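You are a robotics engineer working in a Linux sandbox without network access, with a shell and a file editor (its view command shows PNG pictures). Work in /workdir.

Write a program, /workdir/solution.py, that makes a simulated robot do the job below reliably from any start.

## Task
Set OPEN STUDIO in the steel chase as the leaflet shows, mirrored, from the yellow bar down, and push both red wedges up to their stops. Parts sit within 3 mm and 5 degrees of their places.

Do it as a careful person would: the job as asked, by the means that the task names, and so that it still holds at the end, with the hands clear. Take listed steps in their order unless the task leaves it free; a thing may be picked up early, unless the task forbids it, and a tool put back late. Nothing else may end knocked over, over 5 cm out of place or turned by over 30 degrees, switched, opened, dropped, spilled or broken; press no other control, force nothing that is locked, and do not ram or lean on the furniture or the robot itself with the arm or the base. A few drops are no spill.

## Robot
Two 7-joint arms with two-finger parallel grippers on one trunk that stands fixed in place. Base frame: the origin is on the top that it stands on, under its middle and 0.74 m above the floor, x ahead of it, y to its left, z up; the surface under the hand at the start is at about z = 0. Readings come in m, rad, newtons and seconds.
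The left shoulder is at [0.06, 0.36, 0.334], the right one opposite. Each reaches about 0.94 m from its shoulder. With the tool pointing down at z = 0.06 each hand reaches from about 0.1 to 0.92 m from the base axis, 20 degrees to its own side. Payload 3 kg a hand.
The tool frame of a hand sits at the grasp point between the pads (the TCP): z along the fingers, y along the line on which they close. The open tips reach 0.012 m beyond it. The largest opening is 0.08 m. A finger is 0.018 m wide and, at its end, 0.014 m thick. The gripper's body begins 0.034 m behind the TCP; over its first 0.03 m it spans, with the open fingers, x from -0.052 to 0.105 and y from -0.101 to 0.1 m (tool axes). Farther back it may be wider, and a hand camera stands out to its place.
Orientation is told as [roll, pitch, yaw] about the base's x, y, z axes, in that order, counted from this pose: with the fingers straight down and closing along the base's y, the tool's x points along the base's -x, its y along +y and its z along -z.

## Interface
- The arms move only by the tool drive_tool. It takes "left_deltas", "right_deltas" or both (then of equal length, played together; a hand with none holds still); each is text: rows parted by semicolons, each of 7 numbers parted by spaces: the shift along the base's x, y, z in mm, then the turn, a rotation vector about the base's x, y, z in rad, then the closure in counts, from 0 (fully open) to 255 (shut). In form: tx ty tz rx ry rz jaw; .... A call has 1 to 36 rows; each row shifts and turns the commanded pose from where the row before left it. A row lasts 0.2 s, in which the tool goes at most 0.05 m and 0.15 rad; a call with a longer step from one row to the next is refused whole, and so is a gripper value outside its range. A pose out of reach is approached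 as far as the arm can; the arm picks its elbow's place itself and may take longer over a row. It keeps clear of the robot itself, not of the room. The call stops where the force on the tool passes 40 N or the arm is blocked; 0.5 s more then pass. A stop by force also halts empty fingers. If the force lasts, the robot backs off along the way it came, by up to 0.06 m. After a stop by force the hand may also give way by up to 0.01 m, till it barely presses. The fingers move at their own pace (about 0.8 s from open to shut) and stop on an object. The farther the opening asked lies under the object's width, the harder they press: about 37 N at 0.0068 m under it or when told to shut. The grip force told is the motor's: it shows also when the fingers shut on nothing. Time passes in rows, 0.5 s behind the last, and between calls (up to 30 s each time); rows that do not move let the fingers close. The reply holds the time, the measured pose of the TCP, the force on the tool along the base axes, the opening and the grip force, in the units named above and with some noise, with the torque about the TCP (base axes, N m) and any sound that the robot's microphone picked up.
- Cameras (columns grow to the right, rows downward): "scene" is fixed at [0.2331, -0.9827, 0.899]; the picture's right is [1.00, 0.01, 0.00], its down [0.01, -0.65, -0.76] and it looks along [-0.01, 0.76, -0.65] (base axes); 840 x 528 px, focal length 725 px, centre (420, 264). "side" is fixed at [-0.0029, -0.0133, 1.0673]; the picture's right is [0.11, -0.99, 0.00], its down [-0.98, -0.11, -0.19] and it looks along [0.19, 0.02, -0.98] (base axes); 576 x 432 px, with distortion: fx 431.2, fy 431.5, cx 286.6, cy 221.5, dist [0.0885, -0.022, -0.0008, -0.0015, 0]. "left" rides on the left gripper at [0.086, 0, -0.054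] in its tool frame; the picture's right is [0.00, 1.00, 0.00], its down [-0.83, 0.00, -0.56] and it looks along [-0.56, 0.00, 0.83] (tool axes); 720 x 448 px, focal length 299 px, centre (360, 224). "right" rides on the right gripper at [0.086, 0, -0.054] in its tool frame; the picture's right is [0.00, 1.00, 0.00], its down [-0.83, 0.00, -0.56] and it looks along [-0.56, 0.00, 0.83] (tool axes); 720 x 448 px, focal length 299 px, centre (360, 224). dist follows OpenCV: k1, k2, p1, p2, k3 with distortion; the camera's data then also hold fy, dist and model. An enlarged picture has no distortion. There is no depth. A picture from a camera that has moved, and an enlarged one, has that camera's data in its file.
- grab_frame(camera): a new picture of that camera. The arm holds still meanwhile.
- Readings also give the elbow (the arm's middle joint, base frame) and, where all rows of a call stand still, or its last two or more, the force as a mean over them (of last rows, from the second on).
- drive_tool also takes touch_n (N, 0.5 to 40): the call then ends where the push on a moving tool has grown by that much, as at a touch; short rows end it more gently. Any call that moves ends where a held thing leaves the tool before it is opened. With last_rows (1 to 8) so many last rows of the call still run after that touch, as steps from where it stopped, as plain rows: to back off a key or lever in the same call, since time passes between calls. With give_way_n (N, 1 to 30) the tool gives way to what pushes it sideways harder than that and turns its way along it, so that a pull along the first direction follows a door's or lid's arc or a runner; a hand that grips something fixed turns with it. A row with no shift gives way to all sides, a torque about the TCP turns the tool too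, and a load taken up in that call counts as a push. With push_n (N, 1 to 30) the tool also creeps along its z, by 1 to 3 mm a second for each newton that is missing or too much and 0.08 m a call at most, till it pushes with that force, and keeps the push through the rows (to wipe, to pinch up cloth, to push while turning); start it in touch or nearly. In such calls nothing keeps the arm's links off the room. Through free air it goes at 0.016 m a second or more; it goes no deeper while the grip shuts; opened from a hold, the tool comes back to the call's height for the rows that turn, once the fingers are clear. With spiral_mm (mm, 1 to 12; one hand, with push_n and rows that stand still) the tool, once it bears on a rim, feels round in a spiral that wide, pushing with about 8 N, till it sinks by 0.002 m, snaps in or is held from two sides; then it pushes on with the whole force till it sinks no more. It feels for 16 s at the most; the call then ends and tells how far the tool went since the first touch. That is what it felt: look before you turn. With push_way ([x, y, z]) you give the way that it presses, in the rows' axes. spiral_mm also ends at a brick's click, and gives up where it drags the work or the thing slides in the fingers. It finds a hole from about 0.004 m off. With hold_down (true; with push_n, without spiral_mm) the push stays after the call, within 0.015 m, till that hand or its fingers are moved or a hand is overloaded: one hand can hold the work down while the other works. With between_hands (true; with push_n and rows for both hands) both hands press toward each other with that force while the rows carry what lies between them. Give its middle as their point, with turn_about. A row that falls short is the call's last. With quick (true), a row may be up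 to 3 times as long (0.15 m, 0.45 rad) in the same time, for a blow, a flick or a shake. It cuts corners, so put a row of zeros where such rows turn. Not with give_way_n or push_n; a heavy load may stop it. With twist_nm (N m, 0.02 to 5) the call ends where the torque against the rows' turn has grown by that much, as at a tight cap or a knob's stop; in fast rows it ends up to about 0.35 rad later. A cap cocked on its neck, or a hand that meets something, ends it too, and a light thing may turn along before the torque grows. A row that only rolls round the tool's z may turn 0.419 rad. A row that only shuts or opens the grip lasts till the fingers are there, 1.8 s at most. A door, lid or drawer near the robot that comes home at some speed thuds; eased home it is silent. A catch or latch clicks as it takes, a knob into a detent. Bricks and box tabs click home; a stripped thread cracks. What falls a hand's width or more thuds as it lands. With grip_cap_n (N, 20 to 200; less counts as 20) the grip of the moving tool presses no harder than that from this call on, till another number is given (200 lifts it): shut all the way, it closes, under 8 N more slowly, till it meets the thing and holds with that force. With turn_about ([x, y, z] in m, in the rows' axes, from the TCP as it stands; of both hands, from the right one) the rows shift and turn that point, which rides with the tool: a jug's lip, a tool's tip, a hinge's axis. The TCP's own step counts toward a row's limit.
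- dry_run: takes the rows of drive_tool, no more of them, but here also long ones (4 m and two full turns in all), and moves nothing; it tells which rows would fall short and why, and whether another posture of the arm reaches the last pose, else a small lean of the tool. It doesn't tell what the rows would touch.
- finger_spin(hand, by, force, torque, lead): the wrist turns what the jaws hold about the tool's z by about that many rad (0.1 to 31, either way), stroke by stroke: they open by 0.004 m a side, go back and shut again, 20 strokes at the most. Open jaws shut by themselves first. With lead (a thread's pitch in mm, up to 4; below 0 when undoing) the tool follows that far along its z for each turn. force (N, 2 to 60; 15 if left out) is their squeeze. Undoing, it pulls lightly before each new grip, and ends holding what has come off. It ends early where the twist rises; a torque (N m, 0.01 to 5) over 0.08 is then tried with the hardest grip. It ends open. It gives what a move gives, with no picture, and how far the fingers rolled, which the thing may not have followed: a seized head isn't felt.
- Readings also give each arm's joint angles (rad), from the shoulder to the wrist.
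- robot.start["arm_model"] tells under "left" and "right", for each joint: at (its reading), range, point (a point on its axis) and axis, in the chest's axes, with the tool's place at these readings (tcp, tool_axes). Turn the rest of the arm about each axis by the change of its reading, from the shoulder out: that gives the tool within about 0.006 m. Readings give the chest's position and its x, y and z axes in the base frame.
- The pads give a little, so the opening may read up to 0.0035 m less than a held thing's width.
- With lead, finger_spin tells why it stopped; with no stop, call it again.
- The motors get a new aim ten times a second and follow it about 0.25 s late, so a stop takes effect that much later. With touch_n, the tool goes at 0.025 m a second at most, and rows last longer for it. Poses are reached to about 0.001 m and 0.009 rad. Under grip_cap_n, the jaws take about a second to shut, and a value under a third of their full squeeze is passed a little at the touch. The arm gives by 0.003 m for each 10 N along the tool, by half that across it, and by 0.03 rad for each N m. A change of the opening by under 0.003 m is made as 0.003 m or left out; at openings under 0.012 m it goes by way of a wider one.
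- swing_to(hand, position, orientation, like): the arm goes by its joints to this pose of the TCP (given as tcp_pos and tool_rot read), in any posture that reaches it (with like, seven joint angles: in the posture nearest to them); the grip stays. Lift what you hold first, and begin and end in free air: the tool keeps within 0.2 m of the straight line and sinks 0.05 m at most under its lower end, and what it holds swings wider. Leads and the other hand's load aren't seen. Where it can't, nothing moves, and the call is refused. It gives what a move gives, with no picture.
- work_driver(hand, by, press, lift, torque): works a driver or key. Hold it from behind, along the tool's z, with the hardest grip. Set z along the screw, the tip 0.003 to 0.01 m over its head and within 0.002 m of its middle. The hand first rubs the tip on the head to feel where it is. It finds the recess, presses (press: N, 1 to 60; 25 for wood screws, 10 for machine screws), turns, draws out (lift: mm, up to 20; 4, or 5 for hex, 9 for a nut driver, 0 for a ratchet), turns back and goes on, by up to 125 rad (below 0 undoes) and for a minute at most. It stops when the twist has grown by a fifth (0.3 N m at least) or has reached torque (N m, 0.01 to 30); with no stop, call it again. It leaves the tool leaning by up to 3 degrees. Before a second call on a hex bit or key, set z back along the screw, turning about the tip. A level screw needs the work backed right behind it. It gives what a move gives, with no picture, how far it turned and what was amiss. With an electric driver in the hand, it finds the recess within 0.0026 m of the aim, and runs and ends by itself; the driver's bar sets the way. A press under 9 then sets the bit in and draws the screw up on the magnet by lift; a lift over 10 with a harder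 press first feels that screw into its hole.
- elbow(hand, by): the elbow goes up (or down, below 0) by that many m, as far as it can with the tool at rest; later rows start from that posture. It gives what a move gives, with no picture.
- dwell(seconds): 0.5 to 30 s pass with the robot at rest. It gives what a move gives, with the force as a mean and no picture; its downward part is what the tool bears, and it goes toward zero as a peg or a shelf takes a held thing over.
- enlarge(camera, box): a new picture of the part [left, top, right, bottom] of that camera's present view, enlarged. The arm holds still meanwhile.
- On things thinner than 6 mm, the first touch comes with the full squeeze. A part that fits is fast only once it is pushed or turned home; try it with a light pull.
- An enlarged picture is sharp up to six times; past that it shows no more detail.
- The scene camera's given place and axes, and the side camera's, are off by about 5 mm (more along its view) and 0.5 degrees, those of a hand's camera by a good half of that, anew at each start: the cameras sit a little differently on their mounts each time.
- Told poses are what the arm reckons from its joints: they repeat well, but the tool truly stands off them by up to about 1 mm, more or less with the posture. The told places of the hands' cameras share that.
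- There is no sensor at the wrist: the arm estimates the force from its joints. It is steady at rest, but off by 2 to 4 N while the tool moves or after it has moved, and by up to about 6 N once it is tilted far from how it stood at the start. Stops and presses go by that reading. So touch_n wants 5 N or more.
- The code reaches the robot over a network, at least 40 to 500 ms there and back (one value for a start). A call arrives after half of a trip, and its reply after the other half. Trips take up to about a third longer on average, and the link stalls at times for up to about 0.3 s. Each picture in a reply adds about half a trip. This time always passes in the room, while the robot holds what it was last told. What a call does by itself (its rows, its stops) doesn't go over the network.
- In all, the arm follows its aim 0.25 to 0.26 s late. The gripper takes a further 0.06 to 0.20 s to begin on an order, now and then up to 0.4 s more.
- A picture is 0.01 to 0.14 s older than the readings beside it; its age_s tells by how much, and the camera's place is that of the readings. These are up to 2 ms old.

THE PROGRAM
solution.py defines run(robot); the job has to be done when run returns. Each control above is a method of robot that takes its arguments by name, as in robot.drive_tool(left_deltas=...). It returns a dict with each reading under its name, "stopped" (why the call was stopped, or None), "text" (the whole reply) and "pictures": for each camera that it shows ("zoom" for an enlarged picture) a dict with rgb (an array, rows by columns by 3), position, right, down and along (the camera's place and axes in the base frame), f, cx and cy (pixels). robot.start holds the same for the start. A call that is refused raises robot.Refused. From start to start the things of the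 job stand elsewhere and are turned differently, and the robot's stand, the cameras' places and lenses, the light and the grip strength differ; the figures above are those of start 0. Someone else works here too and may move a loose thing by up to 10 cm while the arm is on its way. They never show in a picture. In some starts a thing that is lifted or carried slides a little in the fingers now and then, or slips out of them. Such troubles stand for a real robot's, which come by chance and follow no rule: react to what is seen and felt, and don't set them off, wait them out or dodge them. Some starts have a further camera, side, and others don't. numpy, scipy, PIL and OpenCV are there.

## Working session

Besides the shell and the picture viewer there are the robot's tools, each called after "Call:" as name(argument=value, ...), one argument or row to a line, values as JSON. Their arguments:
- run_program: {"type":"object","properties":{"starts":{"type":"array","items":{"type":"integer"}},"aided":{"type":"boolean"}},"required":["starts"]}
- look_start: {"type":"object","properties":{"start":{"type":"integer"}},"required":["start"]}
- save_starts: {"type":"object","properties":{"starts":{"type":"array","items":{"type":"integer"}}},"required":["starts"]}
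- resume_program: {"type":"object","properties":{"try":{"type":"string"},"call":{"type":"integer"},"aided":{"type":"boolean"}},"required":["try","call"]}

Start 0 reads:
time: 0.0
left_tcp_pos: [0.5923, 0.243, 0.2682]
left_tool_rot: [0.0, 0.0, -0.002]
left_ft_force: [0.0, 0.0, 0.0]
left_wrist_torque: [0.0, 0.0, 0.0]
left_grip_width: 0.0801
left_gripper_force: 0.1
left_joint angles: [0.133, 0.065, 0.084, 2.162, -0.007, 0.915, 0.218]
left_elbow: [0.1599, 0.3401, 0.644]
right_tcp_pos: [0.5447, -0.2783, 0.2559]
right_tool_rot: [0.0, 0.0, 0.0]
right_ft_force: [0.0, 0.0, 0.0]
right_wrist_torque: [0.0, 0.0, 0.0]
right_grip_width: 0.0801
right_gripper_force: 0.0
right_joint angles: [0.099, -0.068, 0.068, 2.361, 0.005, 0.848, 0.162]
right_elbow: [0.1199, -0.3479, 0.655]
chest position: [-0.0, 0.0001, 0.3341]
chest axes: [[1.0, 0.0, 0.0], [0.0, 1.0, 0.0], [0.0, 0.0, 1.0]]
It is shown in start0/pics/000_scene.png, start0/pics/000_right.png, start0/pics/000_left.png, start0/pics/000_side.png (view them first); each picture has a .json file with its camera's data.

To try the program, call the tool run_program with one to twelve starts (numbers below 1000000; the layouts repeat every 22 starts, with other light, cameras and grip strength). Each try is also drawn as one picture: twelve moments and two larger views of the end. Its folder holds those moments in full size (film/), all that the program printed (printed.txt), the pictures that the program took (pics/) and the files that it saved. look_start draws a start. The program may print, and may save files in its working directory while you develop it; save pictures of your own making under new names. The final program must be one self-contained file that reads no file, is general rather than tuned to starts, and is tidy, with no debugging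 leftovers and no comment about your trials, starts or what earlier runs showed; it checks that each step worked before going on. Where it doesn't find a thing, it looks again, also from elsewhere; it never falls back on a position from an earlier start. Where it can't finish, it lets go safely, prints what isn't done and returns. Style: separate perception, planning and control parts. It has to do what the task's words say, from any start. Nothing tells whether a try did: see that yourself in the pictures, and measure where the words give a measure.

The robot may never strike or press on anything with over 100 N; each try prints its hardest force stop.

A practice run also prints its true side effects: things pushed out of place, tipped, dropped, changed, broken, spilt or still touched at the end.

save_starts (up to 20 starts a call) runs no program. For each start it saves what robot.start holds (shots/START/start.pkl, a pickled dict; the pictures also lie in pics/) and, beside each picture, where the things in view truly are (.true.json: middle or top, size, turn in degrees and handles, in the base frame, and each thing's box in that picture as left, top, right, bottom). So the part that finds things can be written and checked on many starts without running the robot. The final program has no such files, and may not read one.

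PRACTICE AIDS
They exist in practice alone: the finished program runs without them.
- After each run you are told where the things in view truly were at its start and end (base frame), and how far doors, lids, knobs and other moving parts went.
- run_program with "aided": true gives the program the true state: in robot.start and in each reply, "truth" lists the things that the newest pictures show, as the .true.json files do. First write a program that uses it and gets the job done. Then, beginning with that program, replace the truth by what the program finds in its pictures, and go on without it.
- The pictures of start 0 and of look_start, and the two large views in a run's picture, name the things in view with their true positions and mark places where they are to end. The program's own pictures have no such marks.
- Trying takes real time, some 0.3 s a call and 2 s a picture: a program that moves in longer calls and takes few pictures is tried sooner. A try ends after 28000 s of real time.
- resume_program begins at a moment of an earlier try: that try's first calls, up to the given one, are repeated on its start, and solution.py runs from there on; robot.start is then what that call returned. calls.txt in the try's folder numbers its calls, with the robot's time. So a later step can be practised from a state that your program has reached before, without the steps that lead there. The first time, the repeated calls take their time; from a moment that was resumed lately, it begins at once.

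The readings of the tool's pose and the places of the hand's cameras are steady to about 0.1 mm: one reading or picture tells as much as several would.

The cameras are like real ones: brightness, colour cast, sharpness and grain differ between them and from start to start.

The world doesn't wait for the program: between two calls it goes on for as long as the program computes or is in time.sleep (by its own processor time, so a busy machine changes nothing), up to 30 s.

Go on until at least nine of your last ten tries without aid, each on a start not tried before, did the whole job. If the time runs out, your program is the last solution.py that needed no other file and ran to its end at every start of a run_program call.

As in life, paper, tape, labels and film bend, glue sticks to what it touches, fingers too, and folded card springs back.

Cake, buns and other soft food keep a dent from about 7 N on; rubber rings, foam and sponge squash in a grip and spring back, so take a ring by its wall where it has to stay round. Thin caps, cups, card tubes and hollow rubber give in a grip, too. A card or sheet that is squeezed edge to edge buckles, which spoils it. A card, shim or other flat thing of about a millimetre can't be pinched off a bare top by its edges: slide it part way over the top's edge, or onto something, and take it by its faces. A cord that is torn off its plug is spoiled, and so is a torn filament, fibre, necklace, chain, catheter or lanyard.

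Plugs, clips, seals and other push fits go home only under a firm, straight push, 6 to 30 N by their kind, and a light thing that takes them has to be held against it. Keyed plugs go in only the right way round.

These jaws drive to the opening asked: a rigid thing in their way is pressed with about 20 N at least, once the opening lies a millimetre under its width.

```bash
cd /workdir; ls -laR . | head -60; cat start0/pics/*.json; nproc; free -g; python3 -c "import cv2, scipy, numpy; print(cv2.__version__, scipy.__version__, numpy.__version__)"
```

```text
.:
total 16
drwxr-xr-x  4 agent agent 4096 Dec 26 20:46 .
drwxr-xr-x 22 root  root  4096 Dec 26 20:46 ..
drwxr-xr-x  2 agent agent 4096 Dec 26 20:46 pics
drwxr-xr-x  3 agent agent 4096 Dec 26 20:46 start0

./pics:
total 8
drwxr-xr-x 2 agent agent 4096 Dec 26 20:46 .
drwxr-xr-x 4 agent agent 4096 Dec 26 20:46 ..

./start0:
total 12
drwxr-xr-x 3 agent agent 4096 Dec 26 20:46 .
drwxr-xr-x 4 agent agent 4096 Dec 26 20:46 ..
drwxr-xr-x 2 agent agent 4096 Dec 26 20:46 pics

./start0/pics:
total 1908
drwxr-xr-x 2 agent agent   4096 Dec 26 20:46 .
drwxr-xr-x 3 agent agent   4096 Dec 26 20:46 ..
-rw-r--r-- 1 agent agent    194 Jan  1  1970 000_left.json
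-rw-r--r-- 1 agent agent 477109 Jan  1  1970 000_left.png
-rw-r--r-- 1 agent agent    192 Jan  1  1970 000_right.json
-rw-r--r-- 1 agent agent 477226 Jan  1  1970 000_right.png
-rw-r--r-- 1 agent agent    197 Jan  1  1970 000_scene.json
-rw-r--r-- 1 agent agent 599509 Jan  1  1970 000_scene.png
-rw-r--r-- 1 agent agent    279 Jan  1  1970 000_side.json
-rw-r--r-- 1 agent agent 366571 Jan  1  1970 000_side.png
{"position": [0.5077, 0.2433, 0.322], "right": [0.0024, 1.0, -0.0007], "down": [0.8271, -0.0016, 0.562], "along": [0.562, -0.0019, -0.8271], "f": 298.9, "cx": 360.0, "cy": 224.0, "age_s": 0.028}{"position": [0.459, -0.2789, 0.31], "right": [-0.0002, 1.0, -0.0001], "down": [0.8267, 0.0002, 0.5627], "along": [0.5627, -0.0, -0.8267], "f": 298.9, "cx": 360.0, "cy": 224.0, "age_s": 0.023}{"position": [0.2331, -0.9827, 0.899], "right": [0.9999, 0.0129, 0.0], "down": [0.0083, -0.6488, -0.7609], "along": [-0.0098, 0.7609, -0.6488], "f": 725.3, "cx": 420.0, "cy": 264.0, "age_s": 0.019}{"position": [-0.0029, -0.0133, 1.0673], "right": [0.1133, -0.9936, 0.0], "down": [-0.9758, -0.1113, -0.1881], "along": [0.1869, 0.0213, -0.9821], "f": 431.2, "cx": 286.6, "cy": 221.5, "fy": 431.5, "dist": [0.0885, -0.022, -0.0008, -0.0015, 0], "model": "radial", "age_s": 0.045}2
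               total        used        free      shared  buff/cache   available
Mem:               3           0           3           0           0           3
Swap:              0           0           0
4.12.0 1.16.1 2.3.5
```

View /workdir/start0/pics/000_scene.png

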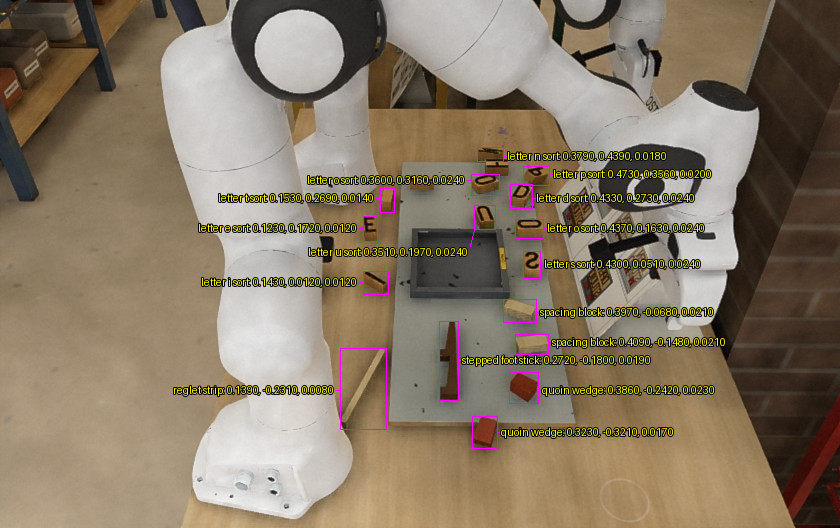

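View /workdir/start0/pics/000_right.png

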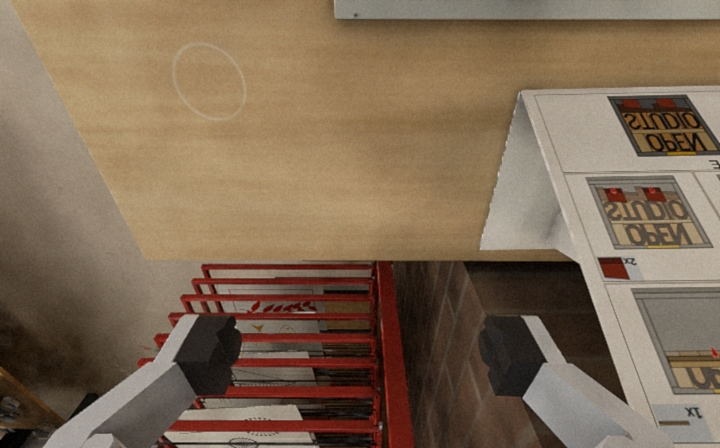

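View /workdir/start0/pics/000_left.png

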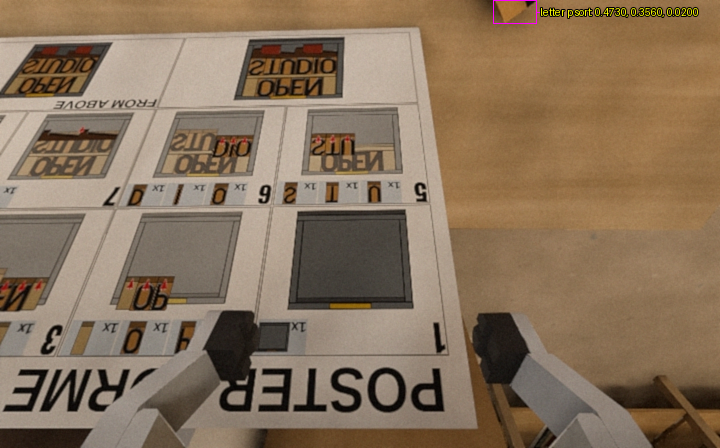

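View /workdir/start0/pics/000_side.png

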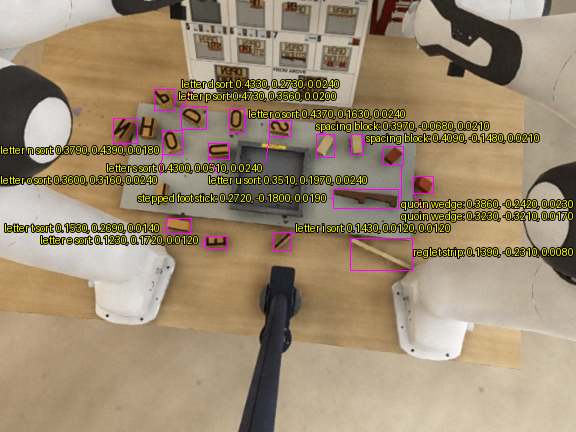

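Call:
save_starts(
  starts=[0,1,2,3,4,5,6,7,8,9,10],
)

```text
shots/0: start.pkl, pics/000_scene.true.json, pics/000_right.true.json, pics/000_left.true.json, pics/000_side.true.json
shots/1: start.pkl, pics/000_scene.true.json, pics/000_right.true.json, pics/000_left.true.json, pics/000_side.true.json
shots/2: start.pkl, pics/000_scene.true.json, pics/000_right.true.json, pics/000_left.true.json, pics/000_side.true.json
shots/3: start.pkl, pics/000_scene.true.json, pics/000_right.true.json, pics/000_left.true.json, pics/000_side.true.json
shots/4: start.pkl, pics/000_scene.true.json, pics/000_right.true.json, pics/000_left.true.json, pics/000_side.true.json
shots/5: start.pkl, pics/000_scene.true.json, pics/000_right.true.json, pics/000_left.true.json, pics/000_side.true.json
shots/6: start.pkl, pics/000_scene.true.json, pics/000_right.true.json, pics/000_left.true.json, pics/000_side.true.json
shots/7: start.pkl, pics/000_scene.true.json, pics/000_right.true.json, pics/000_left.true.json, pics/000_side.true.json
shots/8: start.pkl, pics/000_scene.true.json, pics/000_right.true.json, pics/000_left.true.json, pics/000_side.true.json
shots/9: start.pkl, pics/000_scene.true.json, pics/000_right.true.json, pics/000_left.true.json, pics/000_side.true.json
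shots/10: start.pkl, pics/000_scene.true.json, pics/000_right.true.json, pics/000_left.true.json, pics/000_side.true.json
```

Call:
look_start(
  start=1,
)

```text
time: 0.0
left_tcp_pos: [0.4749, 0.3688, 0.3136]
left_tool_rot: [0.0, 0.0, 0.002]
left_ft_force: [0.0, 0.0, 0.0]
left_wrist_torque: [0.0, 0.0, 0.0]
left_grip_width: 0.0801
left_gripper_force: 0.0
left_joint angles: [-0.04, -0.38, 0.019, 2.52, 0.009, 1.002, -0.026]
left_elbow: [0.0189, 0.3573, 0.6579]
right_tcp_pos: [0.5768, -0.0319, 0.2852]
right_tool_rot: [0.0, 0.0, 0.002]
right_ft_force: [0.0, 0.0, 0.0]
right_wrist_torque: [0.0, 0.0, 0.0]
right_grip_width: 0.0801
right_gripper_force: 0.0
right_joint angles: [0.478, 0.234, 0.094, 1.887, -0.026, 1.023, 0.581]
right_elbow: [0.193, -0.283, 0.622]
chest position: [-0.0, -0.0, 0.334]
chest axes: [[1.0, 0.0004, 0.0], [-0.0004, 1.0, 0.0], [0.0, 0.0, 1.0]]
pictures: runs/002_start1/pics/000_scene.png, runs/002_start1/pics/000_right.png, runs/002_start1/pics/000_left.png, runs/002_start1/pics/000_side.png
```

```bash
cd /workdir; ls -R shots/0 runs; cat shots/0/pics/000_scene.true.json; echo; cat shots/0/pics/000_side.true.json; python3 -c "
import pickle
d=pickle.load(open('shots/0/start.pkl','rb'))
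for k,v in d.items():
    if k=='pictures':
        for c,p in v.items(): print(c,{a:(b.shape if a=='rgb' else b) for a,b in p.items()})
    else: print(k,':',v)
"
```

```text
runs:
002_start1

runs/002_start1:
pics

runs/002_start1/pics:
000_left.json
000_left.png
000_right.json
000_right.png
000_scene.json
000_scene.png
000_side.json
000_side.png

shots/0:
pics
start.pkl

shots/0/pics:
000_left.json
000_left.png
000_left.true.json
000_right.json
000_right.png
000_right.true.json
000_scene.json
000_scene.png
000_scene.true.json
000_side.json
000_side.png
000_side.true.json
{"time_s": 0.0, "things": [{"name": "spacing block", "centre": [0.409, -0.148, 0.021], "size": [0.022, 0.05, 0.017], "yaw": -80.0, "tilt": 0, "foot_top_z": [0.012, 0.029], "box": [515, 334, 548, 354]}, {"name": "letter o sort", "centre": [0.437, 0.163, 0.024], "size": [0.031, 0.05, 0.023], "yaw": 94.0, "tilt": 0, "foot_top_z": [0.012, 0.035], "box": [515, 219, 543, 238]}, {"name": "letter p sort", "centre": [0.473, 0.356, 0.02], "size": [0.026, 0.05, 0.023], "yaw": 129.0, "tilt": 19, "foot_top_z": [0.0, 0.04], "box": [523, 166, 549, 185]}, {"name": "letter e sort", "centre": [0.123, 0.172, 0.012], "size": [0.024, 0.05, 0.023], "yaw": -171.0, "tilt": 0, "foot_top_z": [0.0, 0.023], "box": [363, 216, 377, 241]}, {"name": "letter n sort", "centre": [0.379, 0.439, 0.018], "size": [0.032, 0.05, 0.023], "yaw": -120.0, "tilt": 17, "foot_top_z": [0.0, 0.037], "box": [477, 147, 503, 161]}, {"name": "spacing block", "centre": [0.397, -0.068, 0.021], "size": [0.022, 0.05, 0.017], "yaw": -115.0, "tilt": 0, "foot_top_z": [0.012, 0.029], "box": [503, 299, 536, 322]}, {"name": "letter s sort", "centre": [0.43, 0.051, 0.024], "size": [0.028, 0.05, 0.023], "yaw": -4.0, "tilt": 0, "foot_top_z": [0.012, 0.035], "box": [523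, 251, 540, 278]}, {"name": "letter t sort", "centre": [0.153, 0.269, 0.014], "size": [0.027, 0.05, 0.023], "yaw": 157.0, "tilt": 90, "foot_top_z": [0.0, 0.027], "box": [380, 188, 394, 212]}, {"name": "letter u sort", "centre": [0.351, 0.197, 0.024], "size": [0.029, 0.05, 0.023], "yaw": -169.0, "tilt": 0, "foot_top_z": [0.012, 0.035], "box": [474, 205, 495, 229]}, {"name": "letter d sort", "centre": [0.433, 0.273, 0.024], "size": [0.03, 0.05, 0.023], "yaw": 156.0, "tilt": 0, "foot_top_z": [0.012, 0.035], "box": [510, 184, 532, 208]}, {"name": "letter i sort", "centre": [0.143, 0.012, 0.012], "size": [0.012, 0.05, 0.023], "yaw": 50.0, "tilt": 0, "foot_top_z": [0.0, 0.023], "box": [363, 271, 388, 294]}, {"name": "letter o sort", "centre": [0.36, 0.316, 0.024], "size": [0.031, 0.05, 0.023], "yaw": 115.0, "tilt": 0, "foot_top_z": [0.012, 0.035], "box": [471, 174, 499, 195]}, {"name": "reglet strip", "centre": [0.139, -0.231, 0.008], "size": [0.157, 0.01, 0.016], "yaw": 71.0, "tilt": 0, "foot_top_z": [0.0, 0.016], "box": [340, 348, 386, 429]}, {"name": "stepped foot stick", "centre": [0.272, -0.18, 0.019], "size": [0.157, 0.027, 0.014], "yaw": -90.0, "tilt": 0, "foot_top_z": [0.012, 0.026], "box": [439, 321, 458, 400]}, {"name": "quoin wedge", "centre": [0.386, -0.242, 0.023], "size": [0.036, 0.028, 0.022], "yaw": 145.0, "tilt": 0, "foot_top_z": [0.012, 0.034], "box": [509, 372, 538, 403]}, {"name": "quoin wedge", "centre": [0.323, -0.321, 0.017], "size": [0.036, 0.028, 0.022], "yaw": 72.0, "tilt": 21, "foot_top_z": [0.0, 0.033], "box": [472, 416, 497, 448]}]}
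{"time_s": 0.0, "things": [{"name": "spacing block", "centre": [0.409, -0.148, 0.021], "size": [0.022, 0.05, 0.017], "yaw": -80.0, "tilt": 0, "foot_top_z": [0.012, 0.029], "box": [351, 134, 362, 155]}, {"name": "letter o sort", "centre": [0.437, 0.163, 0.024], "size": [0.031, 0.05, 0.023], "yaw": 94.0, "tilt": 0, "foot_top_z": [0.012, 0.035], "box": [229, 109, 244, 132]}, {"name": "letter p sort", "centre": [0.473, 0.356, 0.02], "size": [0.026, 0.05, 0.023], "yaw": 129.0, "tilt": 19, "foot_top_z": [0.0, 0.04], "box": [154, 89, 174, 110]}, {"name": "letter e sort", "centre": [0.123, 0.172, 0.012], "size": [0.024, 0.05, 0.023], "yaw": -171.0, "tilt": 0, "foot_top_z": [0.0, 0.023], "box": [205, 236, 227, 248]}, {"name": "letter n sort", "centre": [0.379, 0.439, 0.018], "size": [0.032, 0.05, 0.023], "yaw": -120.0, "tilt": 17, "foot_top_z": [0.0, 0.037], "box": [113, 118, 137, 143]}, {"name": "spacing block", "centre": [0.397, -0.068, 0.021], "size": [0.022, 0.05, 0.017], "yaw": -115.0, "tilt": 0, "foot_top_z": [0.012, 0.029], "box": [316, 134, 334, 157]}, {"name": "letter s sort", "centre": [0.43, 0.051, 0.024], "size": [0.028, 0.05, 0.023], "yaw": -4.0, "tilt": 0, "foot_top_z": [0.012, 0.035], "box": [269, 120, 291, 136]}, {"name": "letter t sort", "centre": [0.153, 0.269, 0.014], "size": [0.027, 0.05, 0.023], "yaw": 157.0, "tilt": 90, "foot_top_z": [0.0, 0.027], "box": [166, 218, 191, 233]}, {"name": "letter u sort", "centre": [0.351, 0.197, 0.024], "size": [0.029, 0.05, 0.023], "yaw": -169.0, "tilt": 0, "foot_top_z": [0.012, 0.035], "box": [208, 143, 229, 159]}, {"name": "letter d sort", "centre": [0.433, 0.273, 0.024], "size": [0.03, 0.05, 0.023], "yaw": 156.0, "tilt": 0, "foot_top_z": [0.012, 0.035], "box": [181, 106, 206, 129]}, {"name": "letter i sort", "centre": [0.143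, 0.012, 0.012], "size": [0.012, 0.05, 0.023], "yaw": 50.0, "tilt": 0, "foot_top_z": [0.0, 0.023], "box": [273, 232, 291, 250]}, {"name": "letter o sort", "centre": [0.36, 0.316, 0.024], "size": [0.031, 0.05, 0.023], "yaw": 115.0, "tilt": 0, "foot_top_z": [0.012, 0.035], "box": [162, 130, 182, 154]}, {"name": "reglet strip", "centre": [0.139, -0.231, 0.008], "size": [0.157, 0.01, 0.016], "yaw": 71.0, "tilt": 0, "foot_top_z": [0.0, 0.016], "box": [350, 238, 412, 270]}, {"name": "stepped foot stick", "centre": [0.272, -0.18, 0.019], "size": [0.157, 0.027, 0.014], "yaw": -90.0, "tilt": 0, "foot_top_z": [0.012, 0.026], "box": [333, 189, 398, 208]}, {"name": "quoin wedge", "centre": [0.386, -0.242, 0.023], "size": [0.036, 0.028, 0.022], "yaw": 145.0, "tilt": 0, "foot_top_z": [0.012, 0.034], "box": [383, 146, 403, 165]}, {"name": "quoin wedge", "centre": [0.323, -0.321, 0.017], "size": [0.036, 0.028, 0.022], "yaw": 72.0, "tilt": 21, "foot_top_z": [0.0, 0.033], "box": [413, 176, 433, 193]}]}stopped : None
text : time: 0.0
left_tcp_pos: [0.5923, 0.243, 0.2682]
left_tool_rot: [0.0, 0.0, -0.002]
left_ft_force: [0.0, 0.0, 0.0]
left_wrist_torque: [0.0, 0.0, 0.0]
left_grip_width: 0.0801
left_gripper_force: 0.1
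left_joint angles: [0.133, 0.065, 0.084, 2.162, -0.007, 0.915, 0.218]
left_elbow: [0.1599, 0.3401, 0.644]
right_tcp_pos: [0.5447, -0.2783, 0.2559]
right_tool_rot: [0.0, 0.0, 0.0]
right_ft_force: [0.0, 0.0, 0.0]
right_wrist_torque: [0.0, 0.0, 0.0]
right_grip_width: 0.0801
right_gripper_force: 0.0
right_joint angles: [0.099, -0.068, 0.068, 2.361, 0.005, 0.848, 0.162]
right_elbow: [0.1199, -0.3479, 0.655]
chest position: [-0.0, 0.0001, 0.3341]
chest axes: [[1.0, 0.0, 0.0], [0.0, 1.0, 0.0], [0.0, 0.0, 1.0]]
time : 0.0
left_tcp_pos : [0.5923, 0.243, 0.2682]
left_tool_rot : [0.0, 0.0, -0.002]
left_ft_force : [0.0, 0.0, 0.0]
left_wrist_torque : [0.0, 0.0, 0.0]
left_grip_width : 0.0801
left_gripper_force : 0.1
left_joint angles : [0.133, 0.065, 0.084, 2.162, -0.007, 0.915, 0.218]
left_elbow : [0.1599, 0.3401, 0.644]
right_tcp_pos : [0.5447, -0.2783, 0.2559]
right_tool_rot : [0.0, 0.0, 0.0]
right_ft_force : [0.0, 0.0, 0.0]
right_wrist_torque : [0.0, 0.0, 0.0]
right_grip_width : 0.0801
right_gripper_force : 0.0
right_joint angles : [0.099, -0.068, 0.068, 2.361, 0.005, 0.848, 0.162]
right_elbow : [0.1199, -0.3479, 0.655]
chest position : [-0.0, 0.0001, 0.3341]
chest axes : [[1.0, 0.0, 0.0], [0.0, 1.0, 0.0], [0.0, 0.0, 1.0]]
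scene {'position': array([ 0.2331, -0.9827,  0.899 ]), 'right': array([0.9999, 0.0129, 0.    ]), 'down': array([ 0.0083, -0.6488, -0.7609]), 'along': array([-0.0098,  0.7609, -0.6488]), 'f': 725.3, 'cx': 420.0, 'cy': 264.0, 'age_s': 0.019, 'rgb': (528, 840, 3)}
right {'position': array([ 0.459 , -0.2789,  0.31  ]), 'right': array([-2.e-04,  1.e+00, -1.e-04]), 'down': array([8.267e-01, 2.000e-04, 5.627e-01]), 'along': array([ 0.5627, -0.    , -0.8267]), 'f': 298.9, 'cx': 360.0, 'cy': 224.0, 'age_s': 0.023, 'rgb': (448, 720, 3)}
left {'position': array([0.5077, 0.2433, 0.322 ]), 'right': array([ 2.4e-03,  1.0e+00, -7.0e-04]), 'down': array([ 0.8271, -0.0016,  0.562 ]), 'along': array([ 0.562 , -0.0019, -0.8271]), 'f': 298.9, 'cx': 360.0, 'cy': 224.0, 'age_s': 0.028, 'rgb': (448, 720, 3)}
side {'position': array([-0.0029, -0.0133,  1.0673]), 'right': array([ 0.1133, -0.9936,  0.    ]), 'down': array([-0.9758, -0.1113, -0.1881]), 'along': array([ 0.1869,  0.0213, -0.9821]), 'f': 431.2, 'cx': 286.6, 'cy': 221.5, 'fy': 431.5, 'dist': array([ 0.0885, -0.022 , -0.0008, -0.0015,  0.    ]), 'model': 'radial', 'age_s': 0.045, 'rgb': (432, 576, 3)}
arm_model : {'left': {'at': [0.1323, 0.06423, 0.08447, 2.16334, -0.00628, 0.9149, 0.21834], 'range': [[-2.86234, 2.86234], [-1.72788, 1.72788], [-2.86234, 2.86234], [0.10472, 3.03687], [-2.86234, 2.86234], [-0.57596, 3.12414], [-3.64774, 2.07694]], 'point': [[0.06, 0.36, 0.0], [0.06, 0.36, 0.0], [0.0801, 0.3573, 0.3154], [0.1605, 0.3396, 0.3101], [0.5065, 0.2625, 0.1411], [0.5065, 0.2625, 0.1411], [0.5923, 0.2433, 0.034]], 'axis': [[0.0, 0.0, -1.0], [0.1319, 0.9913, 0.0], [-0.0636, 0.0085, -0.9979], [0.2149, 0.9766, -0.0054], [-0.7729, 0.1734, 0.6103], [0.2186, 0.9758, -0.0005], [0.0007, 0.0003, 1.0]], 'slides': [False, False, False, False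, False, False, False], 'tcp': [0.5923, 0.2432, -0.066], 'tool_axes': [[-1.0, 0.002, 0.0007], [0.002, 1.0, -0.0003], [-0.0007, -0.0003, -1.0]]}, 'right': {'at': [0.09879, -0.06824, 0.06789, 2.36161, 0.00576, 0.84788, 0.16214], 'range': [[-2.86234, 2.86234], [-1.72788, 1.72788], [-2.86234, 2.86234], [0.10472, 3.03687], [-2.86234, 2.86234], [-0.57596, 3.12414], [-3.64774, 2.07694]], 'point': [[0.06, -0.36, 0.0], [0.06, -0.36, 0.0], [0.0386, -0.3621, 0.3153], [0.1197, -0.3485, 0.3209], [0.4577, -0.2926, 0.1288], [0.4577, -0.2926, 0.1288], [0.5446, -0.2783, 0.0218]], 'axis': [[0.0, 0.0, 1.0], [-0.0986, 0.9951, 0.0], [-0.0678, -0.0067, 0.9977], [-0.1657, 0.9862, -0.0046], [0.7401, 0.1213, -0.6614], [-0.1619, 0.9868, -0.0002], [0.0002, -0.0002, -1.0]], 'slides': [False, False, False, False, False, False, False], 'tcp': [0.5446, -0.2784, -0.0782], 'tool_axes': [[-1.0, -0.0005, -0.0002], [-0.0005, 1.0, -0.0002], [0.0002, -0.0002, -1.0]]}}
```

View /workdir/runs/002_start1/pics/000_scene.png

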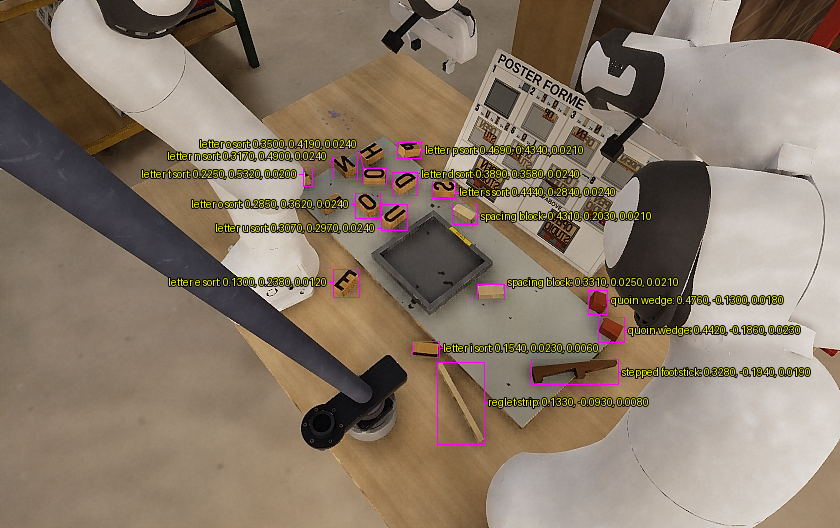

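View /workdir/runs/002_start1/pics/000_side.png

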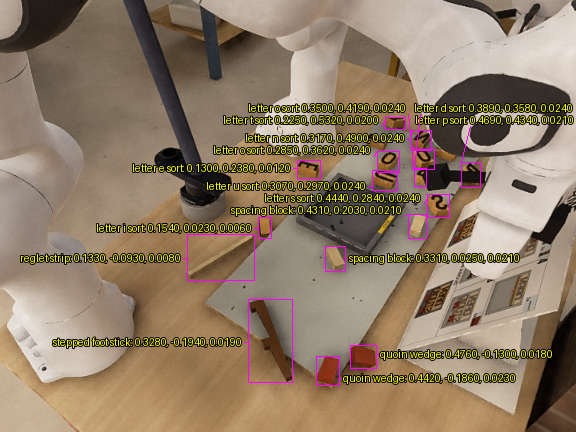

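Call:
save_starts(
  starts=[11,12,13,14,15,16,17,18,19,20,21,22,23,44],
)

```text
shots/11: start.pkl, pics/000_scene.true.json, pics/000_right.true.json, pics/000_left.true.json, pics/000_side.true.json
shots/12: start.pkl, pics/000_scene.true.json, pics/000_right.true.json, pics/000_left.true.json, pics/000_side.true.json
shots/13: start.pkl, pics/000_scene.true.json, pics/000_right.true.json, pics/000_left.true.json, pics/000_side.true.json
shots/14: start.pkl, pics/000_scene.true.json, pics/000_right.true.json, pics/000_left.true.json, pics/000_side.true.json
shots/15: start.pkl, pics/000_scene.true.json, pics/000_right.true.json, pics/000_left.true.json, pics/000_side.true.json
shots/16: start.pkl, pics/000_scene.true.json, pics/000_right.true.json, pics/000_left.true.json, pics/000_side.true.json
shots/17: start.pkl, pics/000_scene.true.json, pics/000_right.true.json, pics/000_left.true.json, pics/000_side.true.json
shots/18: start.pkl, pics/000_scene.true.json, pics/000_right.true.json, pics/000_left.true.json, pics/000_side.true.json
shots/19: start.pkl, pics/000_scene.true.json, pics/000_right.true.json, pics/000_left.true.json, pics/000_side.true.json
shots/20: start.pkl, pics/000_scene.true.json, pics/000_right.true.json, pics/000_left.true.json, pics/000_side.true.json
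shots/21: start.pkl, pics/000_scene.true.json, pics/000_right.true.json, pics/000_left.true.json, pics/000_side.true.json
shots/22: start.pkl, pics/000_scene.true.json, pics/000_right.true.json, pics/000_left.true.json, pics/000_side.true.json
shots/23: start.pkl, pics/000_scene.true.json, pics/000_right.true.json, pics/000_left.true.json, pics/000_side.true.json
shots/44: start.pkl, pics/000_scene.true.json, pics/000_right.true.json, pics/000_left.true.json, pics/000_side.true.json
```

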